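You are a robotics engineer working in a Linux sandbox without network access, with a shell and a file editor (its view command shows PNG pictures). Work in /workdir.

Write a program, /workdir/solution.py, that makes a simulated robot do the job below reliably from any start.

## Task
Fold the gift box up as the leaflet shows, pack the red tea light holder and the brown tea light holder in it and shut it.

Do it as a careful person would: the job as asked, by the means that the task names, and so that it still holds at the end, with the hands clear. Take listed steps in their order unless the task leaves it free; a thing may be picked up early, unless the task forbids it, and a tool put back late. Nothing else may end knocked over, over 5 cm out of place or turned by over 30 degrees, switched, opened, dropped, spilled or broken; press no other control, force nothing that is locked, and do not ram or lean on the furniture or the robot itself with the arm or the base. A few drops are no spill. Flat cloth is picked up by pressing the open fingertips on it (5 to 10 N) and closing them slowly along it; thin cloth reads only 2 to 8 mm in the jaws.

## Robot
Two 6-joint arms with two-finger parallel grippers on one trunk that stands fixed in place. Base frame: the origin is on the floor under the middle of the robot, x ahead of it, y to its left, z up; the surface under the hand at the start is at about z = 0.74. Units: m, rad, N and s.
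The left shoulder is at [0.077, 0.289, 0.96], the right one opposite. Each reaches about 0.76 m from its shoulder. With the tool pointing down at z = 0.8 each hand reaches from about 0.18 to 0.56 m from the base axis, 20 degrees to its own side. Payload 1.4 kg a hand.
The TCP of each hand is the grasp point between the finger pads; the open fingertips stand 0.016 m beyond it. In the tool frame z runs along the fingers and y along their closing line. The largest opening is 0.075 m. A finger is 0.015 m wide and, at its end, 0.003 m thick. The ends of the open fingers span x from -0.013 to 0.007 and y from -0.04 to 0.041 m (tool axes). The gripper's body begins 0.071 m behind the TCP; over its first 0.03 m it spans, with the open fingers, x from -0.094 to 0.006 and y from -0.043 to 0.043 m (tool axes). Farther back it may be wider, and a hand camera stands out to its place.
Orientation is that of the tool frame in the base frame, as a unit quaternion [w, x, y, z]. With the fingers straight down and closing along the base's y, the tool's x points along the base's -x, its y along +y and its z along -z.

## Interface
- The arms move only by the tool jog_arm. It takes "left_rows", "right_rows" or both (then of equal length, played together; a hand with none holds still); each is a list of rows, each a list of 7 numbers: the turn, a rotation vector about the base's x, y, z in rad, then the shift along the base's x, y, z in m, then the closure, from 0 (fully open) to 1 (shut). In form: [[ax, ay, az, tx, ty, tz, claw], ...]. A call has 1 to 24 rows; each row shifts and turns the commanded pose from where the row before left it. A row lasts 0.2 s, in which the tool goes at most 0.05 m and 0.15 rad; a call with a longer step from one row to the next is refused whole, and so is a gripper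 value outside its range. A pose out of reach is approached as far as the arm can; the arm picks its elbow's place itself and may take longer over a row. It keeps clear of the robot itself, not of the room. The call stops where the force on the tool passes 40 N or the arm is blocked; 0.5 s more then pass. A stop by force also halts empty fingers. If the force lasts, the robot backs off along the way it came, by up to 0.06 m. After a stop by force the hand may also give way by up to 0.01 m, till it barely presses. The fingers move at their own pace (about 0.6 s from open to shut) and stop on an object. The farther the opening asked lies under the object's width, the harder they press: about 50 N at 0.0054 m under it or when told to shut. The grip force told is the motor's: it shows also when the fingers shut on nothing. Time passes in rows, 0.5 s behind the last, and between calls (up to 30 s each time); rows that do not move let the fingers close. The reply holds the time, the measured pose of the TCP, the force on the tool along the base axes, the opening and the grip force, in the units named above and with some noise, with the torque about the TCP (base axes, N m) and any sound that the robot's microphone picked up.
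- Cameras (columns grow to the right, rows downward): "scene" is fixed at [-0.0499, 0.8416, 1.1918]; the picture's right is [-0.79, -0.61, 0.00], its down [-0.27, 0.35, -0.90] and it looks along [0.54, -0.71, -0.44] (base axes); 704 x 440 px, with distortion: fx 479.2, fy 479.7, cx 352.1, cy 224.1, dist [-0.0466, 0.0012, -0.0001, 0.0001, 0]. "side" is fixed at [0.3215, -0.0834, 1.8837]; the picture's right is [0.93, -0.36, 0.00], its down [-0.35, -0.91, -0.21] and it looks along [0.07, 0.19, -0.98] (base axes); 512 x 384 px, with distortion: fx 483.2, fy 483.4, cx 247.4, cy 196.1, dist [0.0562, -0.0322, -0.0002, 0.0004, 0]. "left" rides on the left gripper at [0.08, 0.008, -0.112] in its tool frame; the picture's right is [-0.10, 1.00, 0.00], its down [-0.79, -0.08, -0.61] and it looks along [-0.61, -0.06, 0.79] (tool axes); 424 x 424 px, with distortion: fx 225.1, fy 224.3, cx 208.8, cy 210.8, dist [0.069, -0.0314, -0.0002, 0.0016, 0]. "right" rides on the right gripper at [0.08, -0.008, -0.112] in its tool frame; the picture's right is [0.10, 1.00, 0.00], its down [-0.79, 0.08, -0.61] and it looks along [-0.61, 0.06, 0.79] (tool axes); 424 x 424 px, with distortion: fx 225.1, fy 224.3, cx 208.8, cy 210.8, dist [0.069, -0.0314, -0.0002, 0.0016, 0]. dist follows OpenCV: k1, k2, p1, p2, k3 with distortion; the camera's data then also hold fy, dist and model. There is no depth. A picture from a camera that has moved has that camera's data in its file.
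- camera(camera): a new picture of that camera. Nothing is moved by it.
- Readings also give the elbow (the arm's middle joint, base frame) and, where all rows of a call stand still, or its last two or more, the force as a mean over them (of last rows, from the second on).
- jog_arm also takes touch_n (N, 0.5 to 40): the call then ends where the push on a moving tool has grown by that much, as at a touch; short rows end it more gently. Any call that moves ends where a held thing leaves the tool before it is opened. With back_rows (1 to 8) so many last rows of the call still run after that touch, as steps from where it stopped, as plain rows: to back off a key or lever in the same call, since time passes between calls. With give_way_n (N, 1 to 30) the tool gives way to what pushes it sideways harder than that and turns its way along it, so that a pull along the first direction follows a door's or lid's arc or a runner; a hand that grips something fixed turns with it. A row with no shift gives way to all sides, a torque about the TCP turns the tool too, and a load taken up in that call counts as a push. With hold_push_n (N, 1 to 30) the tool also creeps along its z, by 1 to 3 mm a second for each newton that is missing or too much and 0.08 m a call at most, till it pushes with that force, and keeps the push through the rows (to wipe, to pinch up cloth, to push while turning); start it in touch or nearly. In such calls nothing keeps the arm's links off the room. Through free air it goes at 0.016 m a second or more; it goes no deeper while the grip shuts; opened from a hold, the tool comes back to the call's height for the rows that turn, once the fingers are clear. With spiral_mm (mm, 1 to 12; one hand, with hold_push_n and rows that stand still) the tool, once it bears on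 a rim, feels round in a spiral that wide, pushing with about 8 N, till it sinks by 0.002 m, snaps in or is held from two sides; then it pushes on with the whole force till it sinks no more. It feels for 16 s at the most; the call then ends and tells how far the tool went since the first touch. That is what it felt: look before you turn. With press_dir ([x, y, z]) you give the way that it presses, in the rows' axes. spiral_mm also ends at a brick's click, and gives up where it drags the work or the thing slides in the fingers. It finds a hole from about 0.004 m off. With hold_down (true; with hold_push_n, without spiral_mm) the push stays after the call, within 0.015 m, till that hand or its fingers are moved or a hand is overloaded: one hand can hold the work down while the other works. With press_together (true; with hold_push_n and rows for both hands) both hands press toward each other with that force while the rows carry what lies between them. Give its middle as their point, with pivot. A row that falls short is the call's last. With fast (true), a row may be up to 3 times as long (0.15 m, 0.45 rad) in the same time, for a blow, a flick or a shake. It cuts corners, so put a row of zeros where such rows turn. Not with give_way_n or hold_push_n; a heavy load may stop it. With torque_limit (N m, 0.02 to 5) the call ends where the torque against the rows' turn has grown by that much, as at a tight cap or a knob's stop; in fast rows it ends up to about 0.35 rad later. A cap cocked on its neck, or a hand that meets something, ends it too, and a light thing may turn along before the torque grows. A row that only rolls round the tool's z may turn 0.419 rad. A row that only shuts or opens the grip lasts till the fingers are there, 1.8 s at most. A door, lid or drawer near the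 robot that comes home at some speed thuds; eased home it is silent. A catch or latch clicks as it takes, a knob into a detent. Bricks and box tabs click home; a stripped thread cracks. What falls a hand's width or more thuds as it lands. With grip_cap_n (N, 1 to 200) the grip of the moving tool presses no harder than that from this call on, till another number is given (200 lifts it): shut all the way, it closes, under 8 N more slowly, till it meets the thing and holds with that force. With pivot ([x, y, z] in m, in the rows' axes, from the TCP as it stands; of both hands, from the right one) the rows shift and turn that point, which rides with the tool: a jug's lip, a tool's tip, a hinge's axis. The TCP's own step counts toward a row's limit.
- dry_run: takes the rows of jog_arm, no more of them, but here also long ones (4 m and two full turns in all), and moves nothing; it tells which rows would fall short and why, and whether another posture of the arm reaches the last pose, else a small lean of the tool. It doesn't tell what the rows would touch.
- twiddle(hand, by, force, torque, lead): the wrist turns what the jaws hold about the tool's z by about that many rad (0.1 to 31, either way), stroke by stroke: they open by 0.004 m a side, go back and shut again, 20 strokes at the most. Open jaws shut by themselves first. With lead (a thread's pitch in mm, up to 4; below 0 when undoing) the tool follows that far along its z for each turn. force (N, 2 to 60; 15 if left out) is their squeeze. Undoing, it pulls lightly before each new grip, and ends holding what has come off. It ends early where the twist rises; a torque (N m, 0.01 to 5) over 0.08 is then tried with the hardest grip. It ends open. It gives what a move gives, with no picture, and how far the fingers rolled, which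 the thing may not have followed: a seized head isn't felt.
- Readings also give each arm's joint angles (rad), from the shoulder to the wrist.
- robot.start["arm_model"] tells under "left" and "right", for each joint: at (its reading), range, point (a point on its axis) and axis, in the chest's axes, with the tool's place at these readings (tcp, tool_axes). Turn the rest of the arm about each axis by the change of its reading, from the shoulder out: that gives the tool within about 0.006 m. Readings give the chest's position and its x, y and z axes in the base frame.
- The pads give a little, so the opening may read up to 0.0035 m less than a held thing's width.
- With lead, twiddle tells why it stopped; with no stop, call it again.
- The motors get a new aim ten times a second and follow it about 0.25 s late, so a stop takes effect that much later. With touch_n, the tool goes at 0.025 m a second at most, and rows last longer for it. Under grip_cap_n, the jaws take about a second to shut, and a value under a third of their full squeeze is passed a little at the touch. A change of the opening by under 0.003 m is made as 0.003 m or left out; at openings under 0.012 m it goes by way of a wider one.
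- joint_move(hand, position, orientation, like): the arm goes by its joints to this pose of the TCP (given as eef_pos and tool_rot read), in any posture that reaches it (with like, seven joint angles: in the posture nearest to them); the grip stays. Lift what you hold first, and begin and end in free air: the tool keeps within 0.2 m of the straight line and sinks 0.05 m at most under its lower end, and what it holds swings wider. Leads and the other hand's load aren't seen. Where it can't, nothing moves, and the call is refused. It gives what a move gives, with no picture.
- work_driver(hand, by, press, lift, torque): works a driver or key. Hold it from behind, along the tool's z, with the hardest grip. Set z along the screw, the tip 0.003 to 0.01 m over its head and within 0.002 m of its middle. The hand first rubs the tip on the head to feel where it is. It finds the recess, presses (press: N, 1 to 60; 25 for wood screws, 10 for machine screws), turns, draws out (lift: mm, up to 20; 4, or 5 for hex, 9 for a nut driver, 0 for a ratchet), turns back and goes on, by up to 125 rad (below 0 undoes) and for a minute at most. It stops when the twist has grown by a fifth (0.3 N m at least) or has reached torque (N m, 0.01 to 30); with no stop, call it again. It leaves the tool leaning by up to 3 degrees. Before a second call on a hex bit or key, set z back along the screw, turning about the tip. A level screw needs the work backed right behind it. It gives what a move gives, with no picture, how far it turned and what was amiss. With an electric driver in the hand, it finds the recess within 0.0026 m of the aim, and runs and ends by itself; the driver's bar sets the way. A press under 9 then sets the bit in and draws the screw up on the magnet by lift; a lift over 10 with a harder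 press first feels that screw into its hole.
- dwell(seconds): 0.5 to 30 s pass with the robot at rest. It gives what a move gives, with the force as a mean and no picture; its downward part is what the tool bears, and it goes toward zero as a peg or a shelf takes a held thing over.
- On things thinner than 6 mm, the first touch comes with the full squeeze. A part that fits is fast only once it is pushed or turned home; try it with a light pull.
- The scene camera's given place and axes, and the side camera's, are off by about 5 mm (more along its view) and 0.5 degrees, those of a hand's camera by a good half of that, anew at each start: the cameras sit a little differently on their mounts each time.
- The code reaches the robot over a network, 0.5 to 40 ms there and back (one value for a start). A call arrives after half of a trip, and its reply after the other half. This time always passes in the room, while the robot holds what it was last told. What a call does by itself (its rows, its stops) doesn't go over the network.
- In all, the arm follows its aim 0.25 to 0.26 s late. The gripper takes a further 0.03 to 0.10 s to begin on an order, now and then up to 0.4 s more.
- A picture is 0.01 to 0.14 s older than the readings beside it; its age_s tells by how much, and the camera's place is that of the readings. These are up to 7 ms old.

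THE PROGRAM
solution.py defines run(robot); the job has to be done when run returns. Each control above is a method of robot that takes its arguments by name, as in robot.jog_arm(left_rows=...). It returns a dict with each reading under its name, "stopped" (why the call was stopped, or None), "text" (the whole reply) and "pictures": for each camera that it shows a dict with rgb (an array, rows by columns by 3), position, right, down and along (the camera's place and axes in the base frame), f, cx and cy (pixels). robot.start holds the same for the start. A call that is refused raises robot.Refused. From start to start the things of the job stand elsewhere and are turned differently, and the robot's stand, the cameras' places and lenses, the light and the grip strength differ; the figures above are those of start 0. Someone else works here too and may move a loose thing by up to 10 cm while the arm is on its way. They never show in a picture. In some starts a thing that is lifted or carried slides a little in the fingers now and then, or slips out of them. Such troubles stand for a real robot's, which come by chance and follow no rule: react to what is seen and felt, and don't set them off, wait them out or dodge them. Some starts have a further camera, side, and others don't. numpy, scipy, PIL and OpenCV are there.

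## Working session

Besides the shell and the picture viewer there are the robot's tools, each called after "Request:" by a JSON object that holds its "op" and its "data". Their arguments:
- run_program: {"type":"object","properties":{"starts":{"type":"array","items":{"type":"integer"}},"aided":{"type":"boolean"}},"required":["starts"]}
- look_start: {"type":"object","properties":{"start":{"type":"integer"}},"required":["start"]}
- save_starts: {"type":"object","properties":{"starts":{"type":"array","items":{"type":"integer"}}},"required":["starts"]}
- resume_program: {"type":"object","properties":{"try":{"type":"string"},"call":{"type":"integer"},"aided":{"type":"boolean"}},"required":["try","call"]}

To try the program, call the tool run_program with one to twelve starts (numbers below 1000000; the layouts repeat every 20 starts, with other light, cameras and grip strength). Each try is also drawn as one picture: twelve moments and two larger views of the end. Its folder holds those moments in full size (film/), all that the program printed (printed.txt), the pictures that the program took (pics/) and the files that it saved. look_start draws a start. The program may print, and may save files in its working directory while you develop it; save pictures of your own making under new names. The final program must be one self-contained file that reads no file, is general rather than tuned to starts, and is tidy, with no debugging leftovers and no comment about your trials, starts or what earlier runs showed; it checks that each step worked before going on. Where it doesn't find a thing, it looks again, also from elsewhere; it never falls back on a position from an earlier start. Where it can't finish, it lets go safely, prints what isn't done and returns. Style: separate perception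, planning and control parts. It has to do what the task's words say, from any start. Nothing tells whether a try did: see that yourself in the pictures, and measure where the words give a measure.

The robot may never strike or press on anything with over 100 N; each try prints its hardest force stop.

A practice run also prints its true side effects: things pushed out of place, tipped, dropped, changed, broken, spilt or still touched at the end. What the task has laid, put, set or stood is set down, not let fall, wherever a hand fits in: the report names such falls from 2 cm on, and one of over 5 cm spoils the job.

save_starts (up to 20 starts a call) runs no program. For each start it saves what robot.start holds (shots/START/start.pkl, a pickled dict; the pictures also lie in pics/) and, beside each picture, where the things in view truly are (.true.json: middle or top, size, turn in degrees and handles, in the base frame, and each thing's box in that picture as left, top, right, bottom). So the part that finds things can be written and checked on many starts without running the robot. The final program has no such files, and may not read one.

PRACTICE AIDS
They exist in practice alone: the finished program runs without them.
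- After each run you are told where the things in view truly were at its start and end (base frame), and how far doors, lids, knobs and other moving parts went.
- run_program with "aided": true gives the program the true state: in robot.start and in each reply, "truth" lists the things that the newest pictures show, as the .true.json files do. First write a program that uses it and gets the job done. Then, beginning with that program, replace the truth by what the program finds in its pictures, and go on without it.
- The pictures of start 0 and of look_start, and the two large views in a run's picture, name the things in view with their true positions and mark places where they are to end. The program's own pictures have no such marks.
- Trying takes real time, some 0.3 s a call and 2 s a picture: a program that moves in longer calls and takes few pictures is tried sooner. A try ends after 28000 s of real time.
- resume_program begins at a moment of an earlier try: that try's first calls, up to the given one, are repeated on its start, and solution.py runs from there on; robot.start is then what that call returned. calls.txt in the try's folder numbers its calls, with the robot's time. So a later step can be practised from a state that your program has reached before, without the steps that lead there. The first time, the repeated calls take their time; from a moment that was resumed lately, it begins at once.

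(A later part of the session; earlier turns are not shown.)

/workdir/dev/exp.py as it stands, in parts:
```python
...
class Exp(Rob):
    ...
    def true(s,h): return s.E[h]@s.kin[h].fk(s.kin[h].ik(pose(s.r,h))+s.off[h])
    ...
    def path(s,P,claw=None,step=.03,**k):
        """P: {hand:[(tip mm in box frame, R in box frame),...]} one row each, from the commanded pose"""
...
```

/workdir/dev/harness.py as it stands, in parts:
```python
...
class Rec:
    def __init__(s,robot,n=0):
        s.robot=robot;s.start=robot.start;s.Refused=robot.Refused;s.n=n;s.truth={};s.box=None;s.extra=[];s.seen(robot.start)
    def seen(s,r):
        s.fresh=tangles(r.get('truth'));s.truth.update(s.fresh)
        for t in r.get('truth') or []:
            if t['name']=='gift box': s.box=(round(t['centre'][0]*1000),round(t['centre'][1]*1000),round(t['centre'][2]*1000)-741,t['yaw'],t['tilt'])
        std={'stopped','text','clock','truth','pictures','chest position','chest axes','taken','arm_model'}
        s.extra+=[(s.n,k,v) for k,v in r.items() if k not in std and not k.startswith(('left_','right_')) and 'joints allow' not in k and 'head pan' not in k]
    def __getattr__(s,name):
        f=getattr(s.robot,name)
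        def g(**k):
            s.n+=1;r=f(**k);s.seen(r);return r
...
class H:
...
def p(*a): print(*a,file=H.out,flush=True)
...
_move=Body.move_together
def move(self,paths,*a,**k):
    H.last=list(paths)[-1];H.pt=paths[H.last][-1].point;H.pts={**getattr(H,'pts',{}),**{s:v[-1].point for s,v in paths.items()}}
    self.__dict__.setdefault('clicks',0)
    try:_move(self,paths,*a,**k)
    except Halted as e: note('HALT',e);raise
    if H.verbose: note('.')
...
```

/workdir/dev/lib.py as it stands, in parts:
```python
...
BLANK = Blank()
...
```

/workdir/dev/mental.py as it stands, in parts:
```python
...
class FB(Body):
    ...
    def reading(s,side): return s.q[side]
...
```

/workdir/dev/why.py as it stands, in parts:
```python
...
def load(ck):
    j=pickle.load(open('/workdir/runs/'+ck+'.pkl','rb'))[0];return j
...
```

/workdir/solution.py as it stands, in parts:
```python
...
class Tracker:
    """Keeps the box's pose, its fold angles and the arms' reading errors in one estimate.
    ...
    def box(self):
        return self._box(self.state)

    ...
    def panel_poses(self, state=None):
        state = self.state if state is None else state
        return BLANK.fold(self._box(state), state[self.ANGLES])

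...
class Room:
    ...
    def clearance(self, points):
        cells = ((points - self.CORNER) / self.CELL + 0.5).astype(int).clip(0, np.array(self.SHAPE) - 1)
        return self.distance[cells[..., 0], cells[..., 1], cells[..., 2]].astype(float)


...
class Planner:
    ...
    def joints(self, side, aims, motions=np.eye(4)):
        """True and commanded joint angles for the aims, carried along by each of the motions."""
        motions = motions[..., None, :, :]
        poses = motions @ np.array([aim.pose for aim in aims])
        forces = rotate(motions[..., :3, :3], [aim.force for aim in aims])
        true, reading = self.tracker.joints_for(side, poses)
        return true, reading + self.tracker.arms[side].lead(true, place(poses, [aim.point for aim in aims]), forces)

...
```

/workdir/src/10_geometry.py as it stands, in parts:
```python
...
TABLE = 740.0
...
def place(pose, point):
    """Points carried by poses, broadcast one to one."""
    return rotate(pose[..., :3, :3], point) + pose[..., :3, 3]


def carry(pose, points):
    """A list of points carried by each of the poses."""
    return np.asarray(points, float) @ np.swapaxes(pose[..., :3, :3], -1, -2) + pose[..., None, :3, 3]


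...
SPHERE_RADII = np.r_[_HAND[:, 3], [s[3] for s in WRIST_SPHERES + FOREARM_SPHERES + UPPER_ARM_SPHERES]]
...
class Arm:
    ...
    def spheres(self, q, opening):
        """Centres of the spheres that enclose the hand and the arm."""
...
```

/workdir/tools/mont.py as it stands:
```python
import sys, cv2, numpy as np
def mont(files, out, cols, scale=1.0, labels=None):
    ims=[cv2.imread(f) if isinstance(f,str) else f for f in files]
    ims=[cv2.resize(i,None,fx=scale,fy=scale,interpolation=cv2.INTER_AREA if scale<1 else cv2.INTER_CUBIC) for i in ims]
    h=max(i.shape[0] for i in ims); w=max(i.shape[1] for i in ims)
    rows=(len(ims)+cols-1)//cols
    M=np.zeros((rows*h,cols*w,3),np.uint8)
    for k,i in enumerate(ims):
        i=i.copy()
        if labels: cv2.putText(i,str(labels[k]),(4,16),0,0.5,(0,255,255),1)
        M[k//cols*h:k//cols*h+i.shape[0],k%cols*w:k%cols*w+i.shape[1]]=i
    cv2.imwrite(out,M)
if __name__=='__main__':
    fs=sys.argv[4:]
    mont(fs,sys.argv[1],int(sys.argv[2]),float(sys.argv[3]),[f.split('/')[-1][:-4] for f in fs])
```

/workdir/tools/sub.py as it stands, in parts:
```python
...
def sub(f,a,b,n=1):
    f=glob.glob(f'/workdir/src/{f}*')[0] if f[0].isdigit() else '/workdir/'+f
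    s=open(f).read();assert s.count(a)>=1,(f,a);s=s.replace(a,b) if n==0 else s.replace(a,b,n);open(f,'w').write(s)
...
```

```bash
cd /workdir; P=runs/101_start126/pics; python3 tools/mont.py /tmp/m.png 4 0.8 $P/438_left.png $P/447_left.png $P/449_left.png $P/455_right.png $P/486_left.png $P/490_left.png $P/493_right.png $P/498_left.png; sed -n '/^def relocation/,/^class Swing/p' src/50_planning.py; sed -n '/^class Pinch/,/^def relocation/p' src/50_planning.py; cat src/20_box.py | sed -n 1,124p
```

```text
def relocation(planner, works, helps, to_beat):
    """A motion of the box that gives a step more room, with the plan for sliding it there; else None."""
    tracker, box = planner.tracker, planner.tracker.box
    goals = np.array(list(product(range(240, 461, 18), range(-100, 301, 33), range(-45, 46, 15))), float)
    motions = frame(spin(Z, goals[:, 2]), np.c_[goals[:, :2], np.full(len(goals), box[2, 3])]) @ inverse(box)
    edges = place(tracker.panel_poses()[BLANK.edge_panel], BLANK.edge_point)[::5]
    least = np.minimum(planner.room.clearance(edges) - 3, 4)
    for share in (1, 0.75, 0.5, 0.25):
        moved = carry(part_way(box, motions, share), edges)
        motions = motions[(planner.room.clearance(moved) > (least if share < 1 else 4)).all(1)]
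    motions = motions[place(motions, box[:3, 3])[:, 0] > planner.room.front + 55]
    pinches = pinch_options(planner)
    if not (len(motions) and pinches and works):
        return None
    slides = np.array([np.minimum(planner.merits(side, pinches, motions), planner.merits(side, pinches))
                       for side in SIDES])
    effort = np.linalg.norm(carry(motions, edges) - edges, axis=-1).max(1) / 2000
    effort += np.maximum(0.5 - slides.max((0, 2)), 0)
    passing = np.array([planner.room.clearance(carry(part_way(box, motions, share), edges))
                        for share in (0.5, 0.75, 1)])
    effort += np.maximum(np.minimum(planner.room.clearance(edges), 15) - passing, 0).max((0, 2)) / 30
    motions, slides, effort = motions[effort < 1], slides[:, effort < 1], effort[effort < 1]
    hopes = np.array([planner.merits(side, works, motions).max(1) for side in SIDES])
    if helps:
        some = helps[::1 + len(helps) // 60]
        hopes = np.minimum(hopes, [planner.merits(other(side), some, motions).max(1) + 0.1 for side in SIDES])
    hopes, best = hopes.max(0) - effort, None
    for i in np.argsort(-hopes)[:40]:
        if hopes[i] <= to_beat:
            break
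        merit = planner.choose(works, helps, motions[i], to_beat=to_beat + effort[i]).merit - effort[i]
        if merit > to_beat + 0.01:
            side, k = np.unravel_index(slides[:, i].argmax(), slides[:, i].shape)
            to_beat, best = merit, (motions[i], Plan(merit, SIDES[side], pinches[k]))
    return best


def posed(tracker, **angles):
    """The panels' poses with some angles changed."""
    state = tracker.state.copy()
    for name, degrees in angles.items():
        state[3 + BLANK.index[name.replace("_", " ")]] = np.radians(degrees)
    return tracker.panel_poses(state)


@dataclass
class Swing:
class Pinch:
    """The jaws take an upright wall from above, to slide the box over the table."""

    name: str
    flip: int
    pitch: float
    along: float

    def aim(self, tracker, opening):
        site = BLANK.crease_frame(tracker.panel_poses(), self.name)
        middle = -3.3 if self.name == "front wall" else 30 / np.tan(np.radians(tracker.angle(self.name)))
        height = 19 if self.name.endswith("wing") else 25
        return tip_aim(site, (middle, self.along, height), attitude(self.flip, 0, self.pitch), opening)


def pinch_options(planner):
    tracker, options = planner.tracker, []
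    for name in ("near side", "far side", "front wall", "near wing", "far wing"):
        if 55 < tracker.angle(name) < 110 and (tracker.angle("back wall") < 5 or not name.endswith("wing")):
            pinches = [Pinch(name, *choice) for choice in product((1, -1), (0, -15, 15, -28, 28), (0, -30, 30))]
            options += planner.rate_card_room(
                [Option(pinch, [pinch.aim(tracker, 34).raised(55), pinch.aim(tracker, 34)],
                        abs(pinch.pitch) / 150 + abs(pinch.along) / 500 + 0.1 * name.endswith("wing"))
                 for pinch in pinches], [name, "wall top", "inner wall"])
    return options


def part_way(box, motion, share):
    """The motions that take the box these shares of the way, turning it about its middle."""
    middle, share = box[:3, 3], np.asarray(share, float)
    yaw = np.arctan2(motion[..., 1, 0], motion[..., 0, 0])
    shift = place(motion, middle) - middle
    return frame(origin=shift * share[..., None]) @ pivot(turn(Z, yaw * share), middle)


def relocation(planner, works, helps, to_beat):


# The blank lies in its own frame: origin in the middle of the floor, half way through the
# card, the lid towards +y.  "near" parts lie towards -x, "far" parts towards +x.
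HALF_CARD = 1.5


@dataclass
class Panel:
    parent: str
    hinge: tuple        # middle of the crease
    outward: tuple      # from the crease into the panel
    outline: list       # corners; the edge from the last to the first is the crease


def _mirrored(corners):
    return [(-x, y) for x, y in corners]


def _both_ways(corners):
    return corners + _mirrored(corners)[::-1]


def _panels():
    panels = {"floor": Panel(None, (0, 0), (1, 0), _both_ways([(86.5, -81.8), (86.5, 81.8)]))}
    for name, parent, y, way, corners in (
            ("front wall", "floor", -81.8, -1, [(86.5, -81.8), (87.6, -86), (87.6, -130)]),
            ("wall top", "front wall", -130, -1, [(84, -130), (83.7, -136.6)]),
            ("inner wall", "wall top", -136.6, -1,
             [(83.7, -136.6), (81, -182), (67, -182), (65, -185), (33, -185), (31, -182)]),
            ("back wall", "floor", 81.8, 1, [(86.5, 81.8), (86.5, 129.7)]),
            ("lid", "back wall", 129.7, 1, [(82.5, 129.7), (82.5, 282.2)]),
            ("flap", "lid", 282.2, 1, [(77.5, 282.2), (65.8, 321.5)])):
        panels[name] = Panel(parent, (0, y), (0, way), _both_ways(corners))
    for end, way in (("near", -1), ("far", 1)):
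        for name, parent, hinge, outward, corners in (
                ("side", "floor", (86.5, 0), (1, 0),
                 [(86.5, -78.3), (134.4, -78.3), (134.4, 78.3), (86.5, 78.3)]),
                ("front ear", end + " side", (111, -78.3), (0, -1),
                 [(89.8, -78.3), (89.8, -137.9), (122.4, -137.9), (132.5, -118), (132.5, -78.3)]),
                ("back ear", end + " side", (111, 78.3), (0, 1),
                 [(89.5, 78.3), (89.5, 133.4), (122.5, 133.4), (132.5, 113.4), (132.5, 78.3)]),
                ("wing", "lid", (82.5, 215), (1, 0),
                 [(82.5, 135.5), (91.7, 137.7), (103.2, 147.3), (113.3, 161.8), (122.2, 179.3),
                  (122.2, 259.6), (82.5, 275.5)])):
            panels[f"{end} {name}"] = Panel(parent, (way * hinge[0], hinge[1]),
                                            (way * outward[0], outward[1]),
                                            corners if way > 0 else _mirrored(corners))
    return panels


class Blank:
    """The panels of the box, hinged to one another, and points along their edges."""

    SLOT = (29.5, 66.0, -75.0)

    def __init__(self):
        self.panels = _panels()
        self.names = list(self.panels)
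        self.index = {name: i for i, name in enumerate(self.names)}
        self.parent = np.array([self.index.get(p.parent, 0) for p in self.panels.values()])
        self.origin = np.array([(*p.hinge, 0) for p in self.panels.values()], float)
        self.outward = np.array([(*p.outward, 0) for p in self.panels.values()], float)
        self.axis = np.cross(self.outward, Z)
        self.corners = [np.c_[p.outline, np.zeros(len(p.outline))] for p in self.panels.values()]
        self.moved_by = np.zeros((len(self.names),) * 2, bool)
        for i in range(1, len(self.names)):
            self.moved_by[i] = self.moved_by[self.parent[i]]
            self.moved_by[i, i] = True
        self.corner = np.array([-140.0, -190.0])
        self.labels = np.full((1040, 560), -1, np.int16)
        for i, panel in enumerate(self.panels.values()):
            pixels = np.round((np.array(panel.outline) - self.corner) * 2).astype(np.int32)
            cv2.fillPoly(self.labels, [pixels], i)
        self._sample_edges()
        rows, columns = np.mgrid[3:1040:16, 3:560:16].reshape(2, -1)
        inside = self.labels[rows, columns] >= 0
        self.face_panel = self.labels[rows, columns][inside]
        self.face_point = np.c_[np.c_[columns, rows][inside] / 2 + self.corner, np.zeros(inside.sum())]

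    def _sample_edges(self, spacing=3.0):
        samples = []
        for i, corners in enumerate(self.corners):
            for k, (a, b) in enumerate(zip(corners, np.roll(corners, -1, 0))):
                length = np.linalg.norm(b - a)
                along, crease = (b - a) / length, k == len(corners) - 1 and i > 0
                out = np.cross(along, Z)
                out = -out if self.label_at(((a + b) / 2 + 1.2 * out)[:2]) == i else out
                for point in a + np.arange(2.5, length - 2, spacing)[:, None] * along:
                    if crease or (i > 0 and self.label_at((point + out)[:2]) < 0):
                        samples.append((i, crease, point, out))
        for x in np.arange(self.SLOT[0] + 3, self.SLOT[1] - 2, spacing):
            samples += [(0, True, np.array([way * x, self.SLOT[2], 0]), Y) for way in (-1, 1)]
        self.edge_panel, self.edge_crease, self.edge_point, self.edge_out = map(np.array, zip(*samples))

    def label_at(self, xy):
        cell = np.nan_to_num(np.round((xy - self.corner) * 2)).clip(0, (559, 1039)).astype(int)
        return self.labels[cell[..., 1], cell[..., 0]]

    def fold(self, box, radians):
        """For each panel, the motion from the flat blank's frame to the base frame."""
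        poses = [box]
        for i in range(1, len(self.names)):
            poses.append(poses[self.parent[i]] @ pivot(turn(self.axis[i], radians[i]), self.origin[i]))
        return np.array(poses)

    def crease_frame(self, poses, name):
        """Frame on a crease, fixed to the parent panel: x outward, y along the crease, z inward."""
        i = self.index[name]
        axes = np.c_[self.outward[i], -self.axis[i], Z]
        return poses[self.parent[i]] @ frame(axes, self.origin[i])

    def first_hit(self, poses, eye, targets):
        """The panel that each sight line meets first (-1: none), and the share of the way there."""
        back = inverse(poses)
        start = place(back, eye)[:, None]
        way = carry(back, targets) - start
        share = -start[..., 2] / np.where(abs(way[..., 2]) < 1e-9, 1e-9, way[..., 2])
        label = self.label_at(start[..., :2] + share[..., None] * way[..., :2])
        share = np.where((label == np.arange(len(poses))[:, None]) & (share > 0), share, np.inf)
        return np.where(np.isfinite(share.min(0)), share.argmin(0), -1), share.min(0)


BLANK = Blank()
```

View /tmp/m.png

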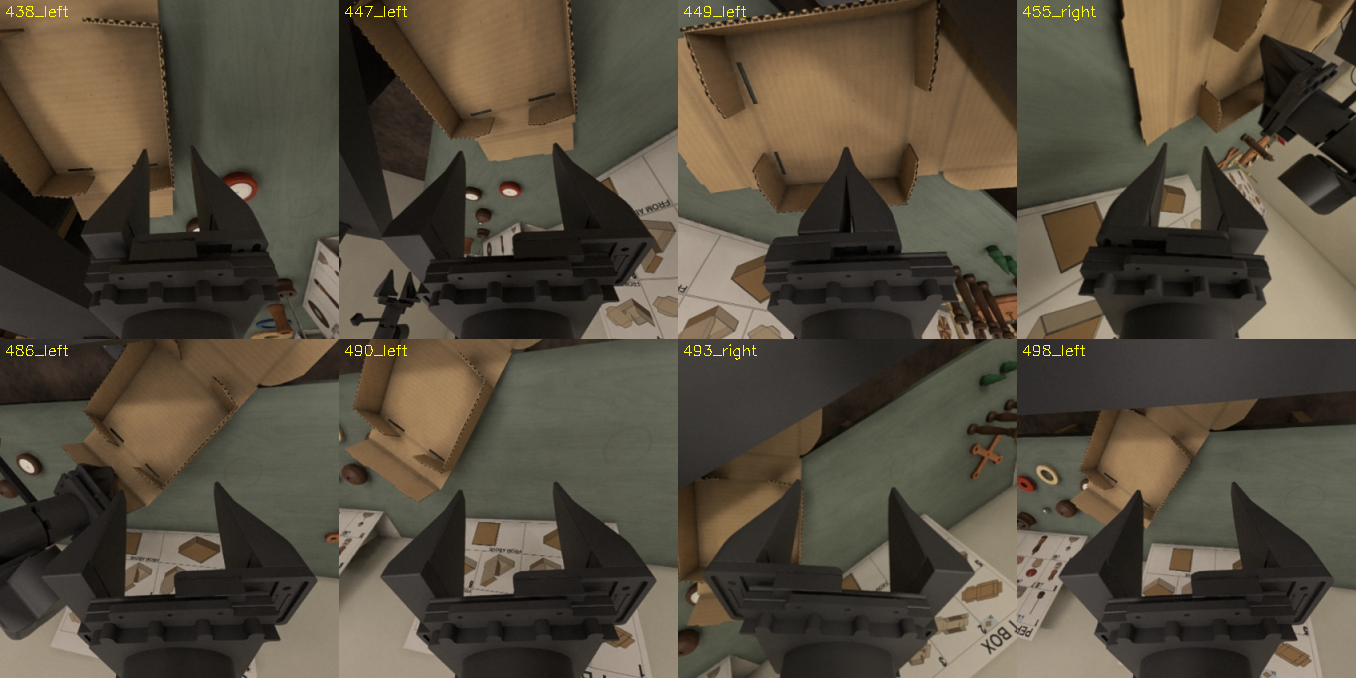

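```bash
cd /workdir; cat > /tmp/com.py <<'EOF'
import sys,glob,re; sys.path.insert(0,'/workdir/dev')
from harness import *
print(BLANK.face_point.mean(0))
rows=[]
for r in sorted(glob.glob('/workdir/runs/09[5-9]_*')):
    cks=sorted(glob.glob(r+'/ck*.pkl'),key=lambda f:int(re.search(r'ck(\d+)',f).group(1)))
    if not cks: continue
    front=pickle.load(open(cks[0],'rb'))[0].room.front
    tag='survey'
    for l in open(r+'/out.txt'):
        w=l.split()
        if '=== MARK' in l: tag=w[3]
        m=re.search(r'slide .*\) \[\s*(\S+?)\.?\s+(\S+?)\.?\s*\] (\S+) (\S+)',l)
        if m:
            x,y,yaw,mer=map(float,m.groups()); rows.append((round(x-62*np.sin(np.radians(yaw))-front),round(x-front),front,yaw,tag,r[-11:],mer))
rows.sort()
for r in rows[:40]: print(*r)
print(len(rows),np.percentile([r[0] for r in rows],[5,10,25,50]))
EOF
export OMP_NUM_THREADS=1 OPENBLAS_NUM_THREADS=1; python3 /tmp/com.py
```

```text
[ 0.2 60.9  0. ]
58 102 210.0 45.0 E4 095_start51 0.7
61 92 220.0 30.0 E4 099_start66 0.8
72 116 160.0 45.0 S1 095_start41 0.5
72 116 160.0 45.0 S1 097_start81 0.5
72 116 160.0 45.0 S1 099_start61 0.5
74 74 220.0 0.0 E1 098_start86 0.8
76 92 220.0 15.0 E1 099_start66 0.8
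76 92 220.0 15.0 E4 095_start46 0.8
76 92 220.0 15.0 E4 099_start66 0.5
79 123 135.0 45.0 E3 096_start68 0.8
84 84 210.0 -0.0 E1 095_start51 0.8
84 128 220.0 45.0 T 099_start66 0.8
86 102 210.0 15.0 E1 097_start91 0.8
86 102 210.0 15.0 E4 095_start51 0.3
86 102 210.0 15.0 E4 096_start77 0.5
86 102 210.0 15.0 E4 097_start91 0.8
86 102 210.0 15.0 E4 099_start71 0.8
90 74 220.0 -15.0 E1 095_start46 0.7
91 107 205.0 15.0 E1 095_start60 0.8
91 107 205.0 15.0 E1 099_start80 0.8
91 107 205.0 15.0 E4 095_start60 0.4
92 92 220.0 0.0 T 098_start86 0.8
97 97 215.0 -0.0 E1 095_start74 0.8
97 97 215.0 0.0 E1 099_start94 0.8
97 97 215.0 -0.0 E4 095_start74 0.6
97 97 215.0 0.0 E4 099_start94 0.7
97 128 220.0 30.0 E1 096_start75 0.8
97 128 220.0 30.0 E1 097_start95 0.8
99 143 205.0 45.0 T 095_start60 0.8
100 116 160.0 15.0 E1 095_start41 0.8
100 116 160.0 15.0 E1 099_start61 0.8
102 146 130.0 45.0 S1 096_start65 0.3
102 146 220.0 45.0 T 095_start46 0.8
102 146 220.0 45.0 T 097_start86 0.8
103 134 160.0 30.0 T 095_start41 0.7
103 134 160.0 30.0 T 097_start81 0.7
103 134 160.0 30.0 T 099_start61 0.7
104 120 210.0 15.0 E4 097_start96 0.6
107 107 205.0 0.0 E4 099_start80 0.5
107 123 135.0 15.0 survey 095_start53 0.7
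366 [ 91.  103.5 135.2 165.5]
```

```bash
cd /workdir; python3 - <<'EOF'
import cv2,numpy as np,sys
sys.path.insert(0,'tools')
from mont import mont
ims=[];lab=[]
for s in (120,121,122,123,124,125,127,128,129):
    im=cv2.imread(f'runs/101_start{s}/film.png')
    import glob
    f=sorted(glob.glob(f'runs/101_start{s}/film/*.png'))[-1]
    i=cv2.imread(f);ims.append(i[130:380,220:600]);lab.append(s)
print(i.shape)
mont(ims,'/tmp/m.png',3,1.15,lab)
EOF
```

```text
(400, 640, 3)
```

View /tmp/m.png

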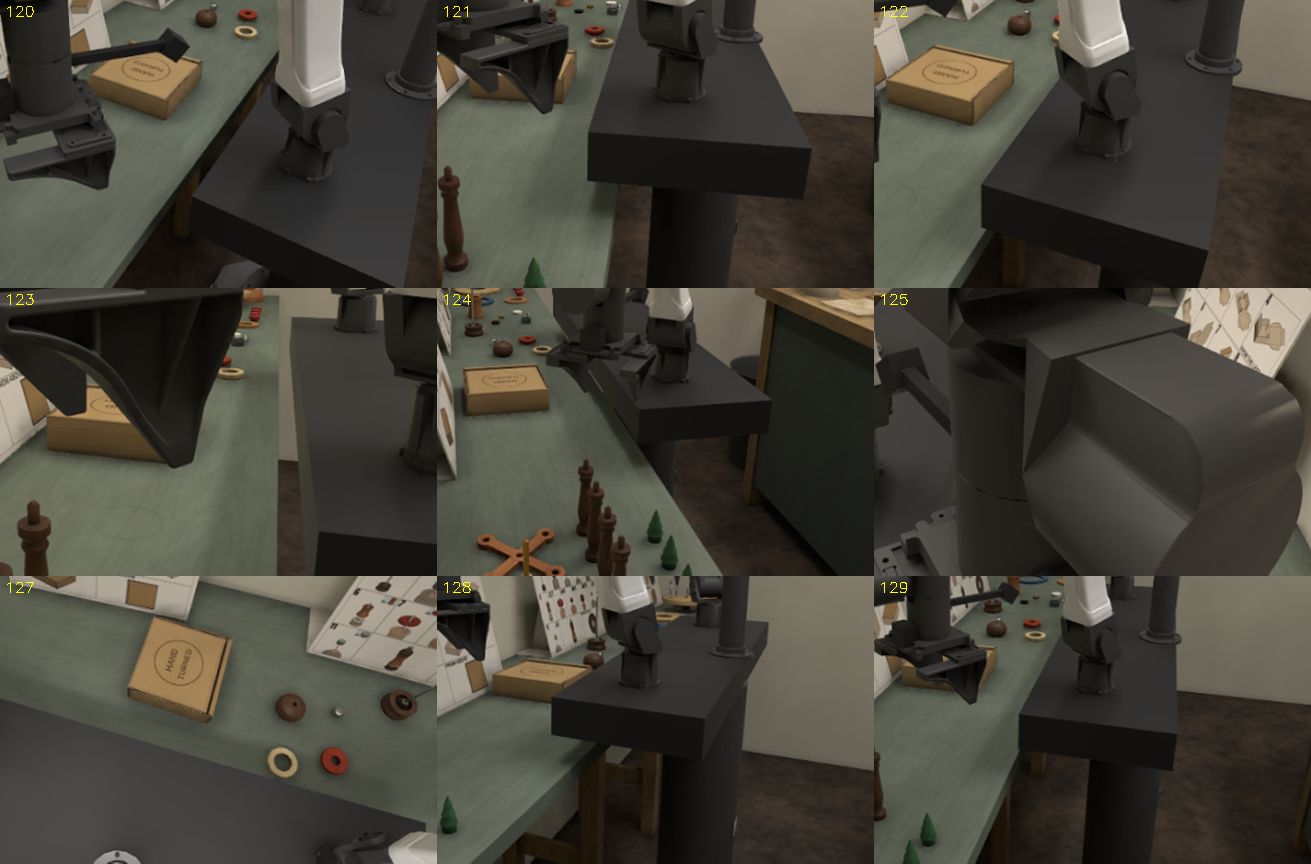

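```bash
cd /workdir; python3 - <<'EOF'
import cv2,numpy as np,sys,glob
sys.path.insert(0,'tools')
from mont import mont
fs=sorted(glob.glob('runs/101_start127/film/*.png'))
mont(fs,'/tmp/m.png',4,0.55,[f.split('/')[-1] for f in fs])
fs=sorted(glob.glob('runs/101_start128/film/*.png'))
mont([cv2.imread(f)[20:260,160:480] for f in fs],'/tmp/m2.png',4,1.1,[f.split('/')[-1] for f in fs])
EOF
```

```text
(no output)
```

View /tmp/m.png

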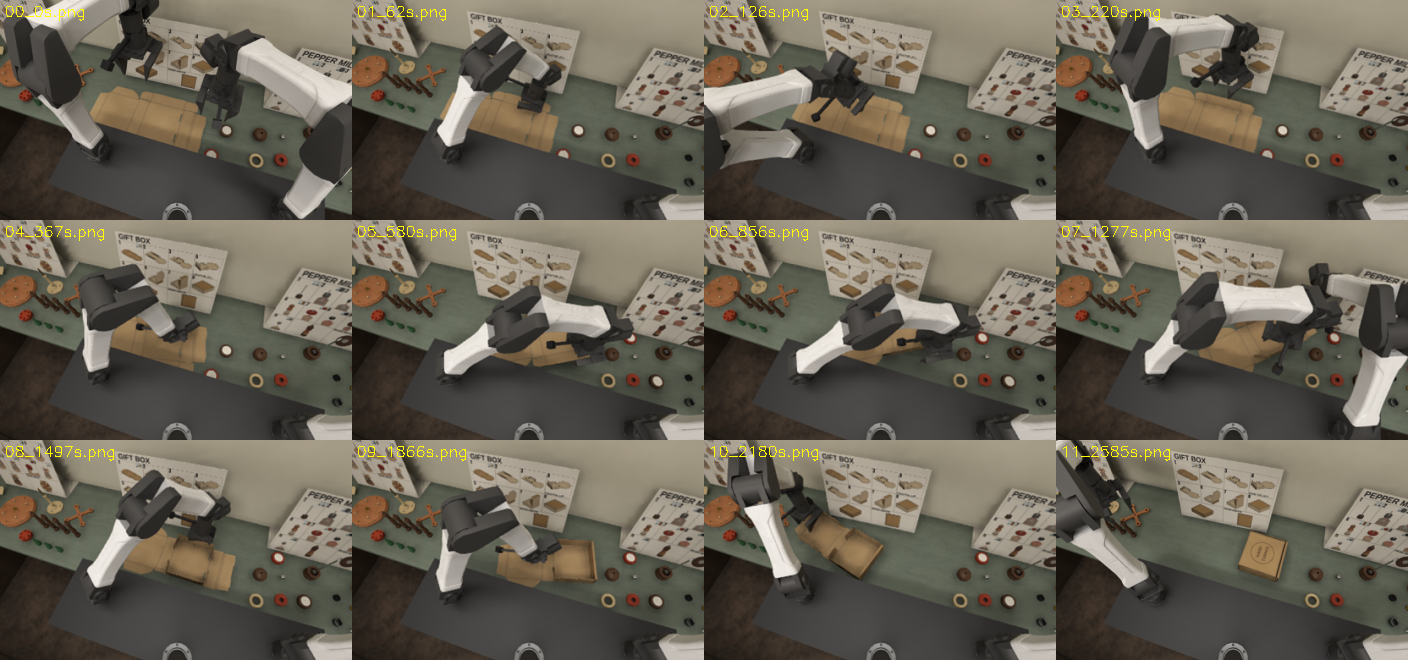

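View /tmp/m2.png

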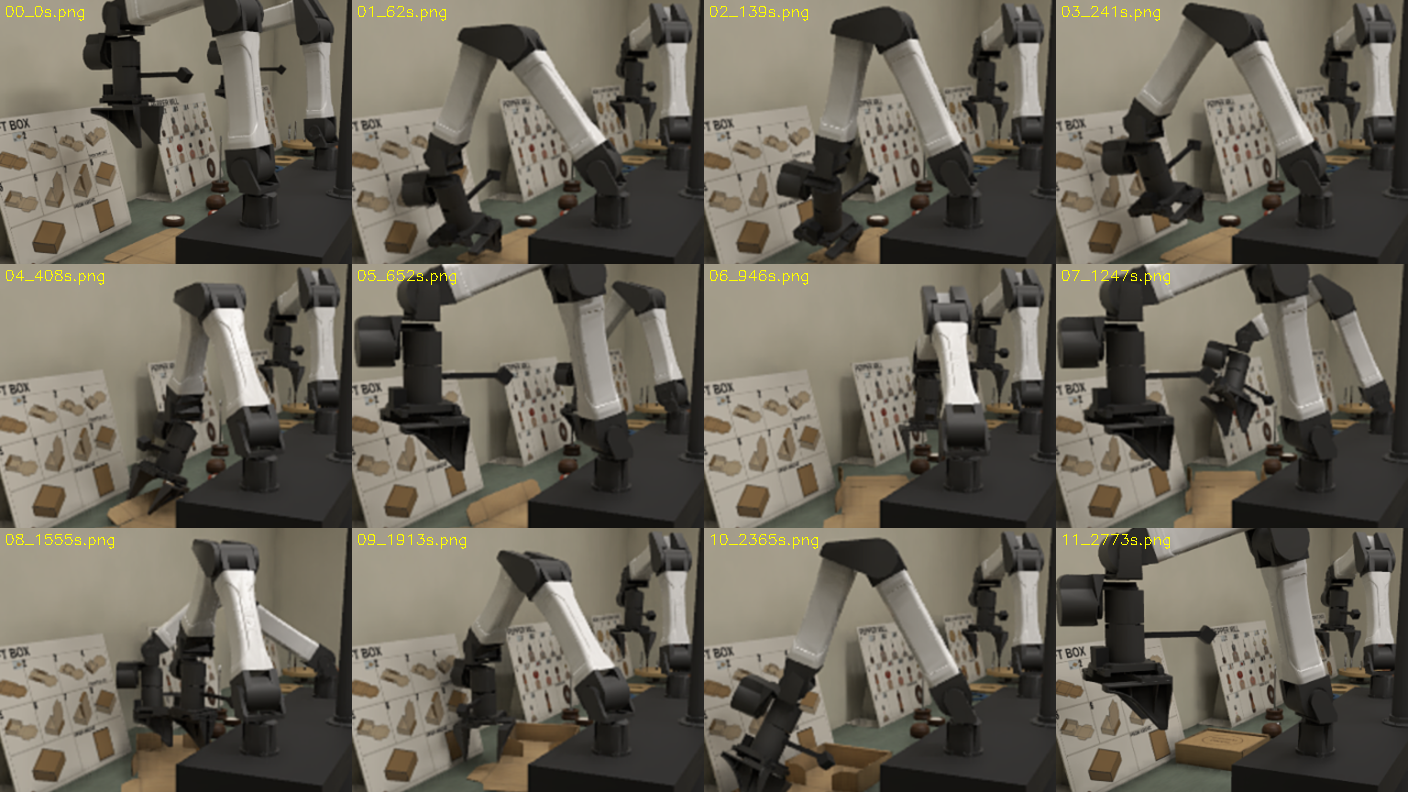

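```bash
cd /workdir; ls shots | head -30 | tr '\n' ' '; python3 - <<'EOF'
import json,glob
seen={}
for f in glob.glob('/workdir/shots/7/pics/*.true.json')+glob.glob('/workdir/shots/7/*.true.json'):
    d=json.load(open(f))
    for t in (d if isinstance(d,list) else d.get('things',d)):
        if 'leaflet' in t['name'] or 'mill' in t['name']: seen[t['name']]=t
for t in seen.values(): print({k:v for k,v in t.items() if k!='box'})
EOF
cat > /tmp/room.py <<'EOF'
import sys,glob,re; sys.path.insert(0,'/workdir/dev')
from harness import *
job=pickle.load(open(sys.argv[1],'rb'))[0]; R=job.room
foot=R.x[::-1][(R.heights[::-1]==0).argmax(0)]
print(R.front,[(int(y),int(f)) for y,f in zip(R.y,foot)][40:250:3])
im=cv2.applyColorMap(np.uint8(np.minimum(R.heights,320)/320*255),cv2.COLORMAP_JET)[::-1,::-1]
cv2.imwrite('/tmp/room.png',cv2.resize(im,None,fx=4,fy=4,interpolation=0))
EOF
python3 /tmp/room.py runs/099_start67/ck20.pkl; sed -n 215,232p src/50_planning.py
```

```text
0 1 10 11 12 13 14 15 16 17 18 19 2 3 4 5 6 7 8 9 {'name': 'gift box leaflet', 'centre': [0.526, 0.208, 0.887], 'size': [0.42, 0.121, 0.295], 'yaw': -89.0, 'tilt': 0, 'foot_top_z': [0.74, 1.035]}
{'name': 'mill head', 'centre': [0.335, -0.243, 0.759], 'size': [0.057, 0.057, 0.038], 'yaw': -90.0, 'tilt': 0, 'foot_top_z': [0.74, 0.778]}
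125.0 [(-600, 460), (-585, 460), (-570, 470), (-555, 470), (-540, 470), (-525, 470), (-510, 475), (-495, 470), (-480, 475), (-465, 475), (-450, 470), (-435, 470), (-420, 470), (-405, 470), (-390, 470), (-375, 470), (-360, 470), (-345, 470), (-330, 465), (-315, 465), (-300, 465), (-285, 465), (-270, 470), (-255, 470), (-240, 470), (-225, 585), (-210, 585), (-195, 585), (-180, 585), (-165, 585), (-150, 580), (-135, 585), (-120, 585), (-105, 585), (-90, 580), (-75, 585), (-60, 580), (-45, 580), (-30, 575), (-15, 570), (0, 570), (15, 565), (30, 455), (45, 450), (60, 450), (75, 450), (90, 450), (105, 450), (120, 445), (135, 445), (150, 445), (165, 445), (180, 440), (195, 440), (210, 440), (225, 440), (240, 435), (255, 435), (270, 435), (285, 435), (300, 430), (315, 430), (330, 430), (345, 430), (360, 430), (375, 430), (390, 425), (405, 425), (420, 425), (435, 435)]
                                np.linspace(vias[:, 1], goal, 5)[1:]]).swapaxes(0, 1)
        poses = self.tracker.hand_pose(side, paths)
        spheres = arm.spheres(paths, opening)
        apart = cKDTree(others).query(spheres, k=6)
        room = np.min([self.room_at(side, paths + self.tracker.state[Tracker.OFFSETS[side]], paths, opening),
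                       self.card_room(card, frame(origin=-10 * Z) @ poses, opening),
                       (poses[..., 2, 3] - ends[:, 2, 3].min() + 18) / 12], 0)
        room += np.maximum(0.5 - room[:, :1], 0) * np.clip(1.6 - np.arange(29) / 5, 0, 1)
        room += np.maximum(1 - room[:, -1:], 0) * (np.arange(29) > 24)
        apart = ((apart[0] - np.tile(SPHERE_RADII, 2)[apart[1]]).min(-1) - SPHERE_RADII + 10).min(-1) / 25
        room = np.minimum(np.minimum(room, apart), 1)[:, 1:].min(1)
        best = np.argmax(room - np.linalg.norm(np.diff(poses[..., :3, 3], axis=1), axis=-1).sum(1) / 1000)
        kept = paths[best, [*range(4, 25, 2), 28]]
        kept = kept[np.r_[abs(np.diff(kept, axis=0)).max(1) > 1e-3, True]]
        return [Aim(pose, aim.opening) for pose in self.tracker.hand_pose(side, kept)], room[best]


@dataclass
```

View /tmp/room.png

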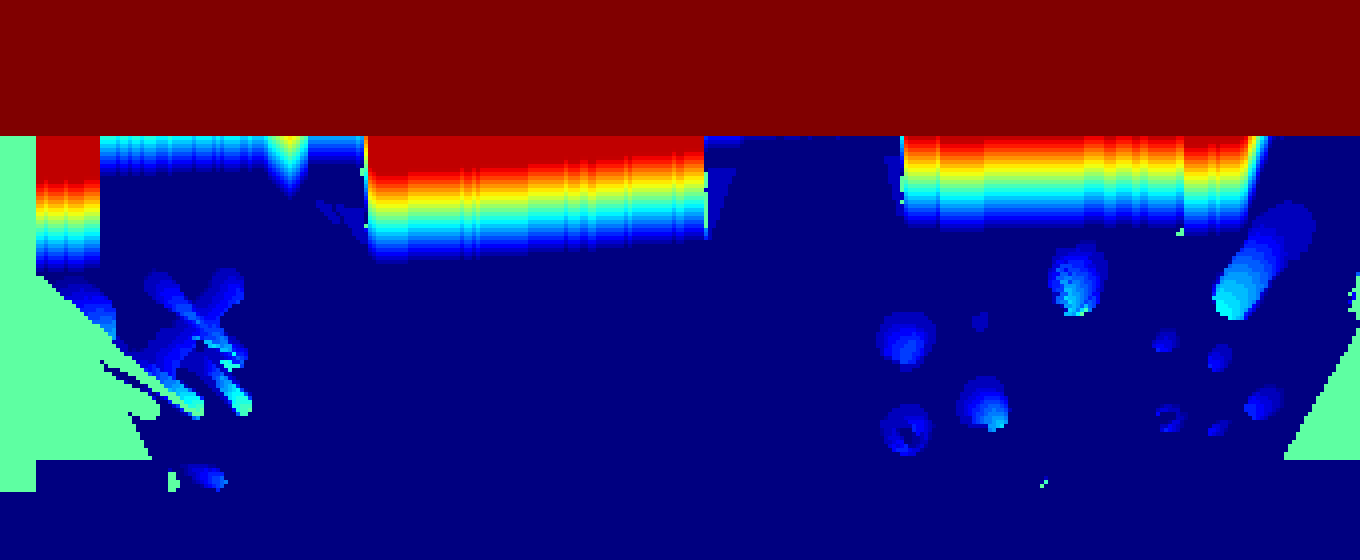

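```bash
cd /workdir; PYTHONPATH=tools python3 - <<'EOF'
from sub import *
sub('dev/harness.py','''        std={''','''        for t in r.get('truth') or []:
            if 'leaflet' in t['name'] or t['name'].startswith('mill') or t['name'] in ('maple band','top cross'):
                c=np.r_[np.array(t['centre'][:2])*1000,t['yaw']];o=s.things.setdefault(t['name'],(c,s.n))
                if abs(c-o[0]).max()>1.5:
                    p(s.n,'MOVED',t['name'],c-o[0],'since',o[1]);s.things[t['name']]=(c,s.n)
                else: s.things[t['name']]=(o[0],s.n)
        std={''')
sub('dev/harness.py','s.extra=[];s.seen','s.extra=[];s.things={};s.seen')
sub('dev/harness.py','''    try:_move(self,paths,*a,**k)
''','''    try:
        for s,aims in paths.items():
            arm=self.arms[s];q=np.r_[[self.reading(s)+self.tracker.state[Tracker.OFFSETS[s]]],self.planner.joints(s,aims)[0]]
            q=np.concatenate([np.linspace(a_,b_,4) for a_,b_ in zip(q,q[1:])])
            sp=arm.spheres(q,np.full(len(q),aims[-1].opening));c=self.planner.room.clearance(sp)-SPHERE_RADII;c[sp[...,2]<TABLE+60]=99
            if c.min()<6:
                i,j=np.unravel_index(c.argmin(),c.shape);p(H.rec.n,'NEAR',s,round(c.min()),f'{i}/{len(q)} sphere',j,sp[i,j].round(),[f.name for f in traceback.extract_stack()[-6:-1] if f.name not in('move','glide')][-2:])
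    except Exception as e: p('monitor',e)
    try:_move(self,paths,*a,**k)
''')
sub('50','''    motions = motions[place(motions, box[:3, 3])[:, 0] > planner.room.front + 55]
''','''    balance = place(tracker.panel_poses()[BLANK.face_panel], BLANK.face_point).mean(0)
    motions = motions[carry(motions, [box[:3, 3], balance])[..., 0].min(1) > planner.room.front + 70]
''')
sub('50','''    effort += np.maximum(0.5 - slides.max((0, 2)), 0)
''','''    effort += np.maximum(0.5 - slides.max((0, 2)), 0)
    effort += np.maximum(planner.room.front + 100 - place(motions, balance)[:, 0], 0) / 150
''')
sub('50','''    """A motion of the box that gives a step more room, with the plan for sliding it there; else None."""
''','''    """A motion of the box that gives a step more room, with the plan for sliding it there; else None.

    The box has to pass clear of all things, and its weight has to stay well inside the table's edge.
    """
''')
EOF
python3 tools/build.py; cp dev/whole.py solution.py; grep -n "def carry" -A4 src/10_geometry.py; cat dev/mental.py | head -70
```

```text
95:def carry(pose, points):
96-    """A list of points carried by each of the poses."""
97-    return np.asarray(points, float) @ np.swapaxes(pose[..., :3, :3], -1, -2) + pose[..., None, :3, 3]
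98-
99-
"""kinematic walk through the whole job on the 20 layouts (no physics)"""
import sys,glob,json,pickle,time,traceback; sys.path.insert(0,'/workdir/dev')
import lib; from lib import *
np.set_printoptions(precision=0,suppress=True,linewidth=200)
def layout(n):
    T={}
    for f in glob.glob(f'/workdir/shots/{n}/pics/*.true.json'):
        for t in json.load(open(f))['things']:
            if 'centre' in t: T[t['name'],tuple(t['centre'])]=t
    T=list(T.values());g=lambda k:[np.array(t['centre'])*1000 for t in T if t['name']==k]
    box=[t for t in T if t['name']=='gift box'][0]
    ref={'mill head':(335,-193),'maple band':(225,-193),'mill collar':(255,-288),'mill knob':(355,-288),'mill foot':(405,-408)}
    d=[g(k)[0][:2]-v for k,v in ref.items() if g(k)]
    return box,g('tea light holder'),(d[0].round() if d else None),g('gift box leaflet')
LOG=[]
class FB(Body):
    def __init__(s,robot):
        s.q=None;super().__init__(robot);s.q={k:s.arms[k].solve(Body.read_pose(s,k)) for k in SIDES};s.w=dict(s.wanted_opening);s.bad=set()
        for k in SIDES:
            v=HandView(robot.start['pictures'][k],k,s.q[k],s.read_pose(k));v.hide_own_hand(75);s.lenses[k]=v
    def read_pose(s,side): return Body.read_pose(s,side) if s.q is None else s.arms[side].pose(s.q[side])
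    def reading(s,side): return s.q[side]
    def opening(s,side): return max(s.w[side],2.5)
    def wait(s,t): pass
    def view(s,side): return None
    def move_together(s,paths,step=8,grip=None,slips=0):
        s.holding.update({k:v[-1] for k,v in paths.items()})
        who=[f.name for f in traceback.extract_stack() if f.name not in('move','glide','settle','move_together','servo')][-1]
        for side,aims in paths.items():
            tr,cm=s.planner.joints(side,aims);arm=s.arms[side];w=np.array([a.opening for a in aims])
            if np.isnan(cm).any(): LOG.append(f'!reach:{who}');raise Halted('reach')
            o=other(side);oc=s.arms[o].solve(s.command[o])
            for tag,v in (('lim',arm.margin(cm).min()*100),('guard',body_clearance(arm.spheres(cm,w)).min()),('room',(s.planner.room.clearance(arm.spheres(tr,w))-SPHERE_RADII).min()),
                          ('arms',arm_clearance(arm.spheres(cm,w),s.arms[o].spheres(oc,s.w[o])).min())):
                if v<0 and (tag,who) not in s.bad: s.bad.add((tag,who));LOG.append(f'!{tag}{v:.0f}:{who}')
            s.q[side]=tr[-1];s.command[side]=arm.pose(cm[-1]);s.wanted_opening[side]=w[-1];s.w[side]=56 if w[-1]==40 else w[-1]
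        s.clicks+=who=='roll_over'
class FJ(Job):
    def glance(s,side):
        s.tracker.covariance=np.eye(36)*1e-6;s.tracker.unsure=type(s.tracker.unsure)();return True
    def find_box(s): s.glance(0)
    def find_holder(s,c): pass
    def spot_holder(s,*a): return True
    def stroke(s,side,name,stroke,goal,hold):
        a=Job.stroke(s,side,name,stroke,goal,hold)
        if s.bend(name)<40: s.tracker.expect_angle(name,s.tracker.angle(name)+(12 if name!='wall top' else 0),1)
        s.look(side);return a
def note(*w):
    if w[0]=='plan': LOG.append(f'{w[1][0]}{w[2]:.1f}')
    if w[0]=='slide': LOG.append(f'[{w[1][0]}>{w[3][0]:.0f},{w[3][1]:.0f},{w[4]:.0f}]')
    if w[0]=='carry': LOG.append(f'<{w[1][0]}{w[2]:.1f} p{w[3].pitch} {"box" if w[4].foot[2]>741 else w[4].foot[:2]}>')
    if w[0]=='HITCH': LOG.append(f'HITCH({w[1]})')
lib.note=note;lib.both=lambda *a:0;lib.Body=FB
EXTRA=json.load(open('/workdir/dev/extra.json'))
def make(n):
    class R: start=pickle.load(open(f'/workdir/shots/{n}/start.pkl','rb'))
    j=FJ(R);box,hs,d,leaf=layout(n);e=EXTRA.get(str(n),{})
    d=np.array(e['d']) if 'd' in e else d;hs=hs+[np.r_[h,0] for h in e.get('h',[])]
    j.tracker.expect_box(frame(spin(Z,box['yaw']),np.array(box['centre'])*1000),1,1);r=j.room;r.front=132+d[0]
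    ly=leaf[0][1] if leaf else box['centre'][1]*1000+60
    foot=np.where((abs(r.y-ly)<215)|(r.y<-190+d[1]),468+d[0],610+d[0]);h=r._bank(foot,580+d[0])
    for x,y,rad,hh in [(335,-193,28,65),(225,-193,33,35),(255,-288,28,50),(355,-288,12,30),(405,-408,35,150)]+[(290,642+60*k,20,130) for k in range(4)]+[(195,677+60*k,18,60) for k in range(4)]+[(400,700,65,50)]:
        h=np.maximum(h,r._round(np.array([x,y])+d,rad)*hh)
    r.heights=h;j.holders={c:Holder(c,np.r_[p[:2],TABLE],1) for c,p in zip(('red','brown'),hs)};r.furnish(list(j.holders.values()));j.look(0)
    return j
def walk(n):
    LOG.clear();t=time.time()
    try:
        j=make(n);j.survey=lambda:0
        for tag,(_,step) in zip('- S S T E E E E R W W P B H H D x x'.split(),j.steps()): LOG.append(tag+':');step()
```

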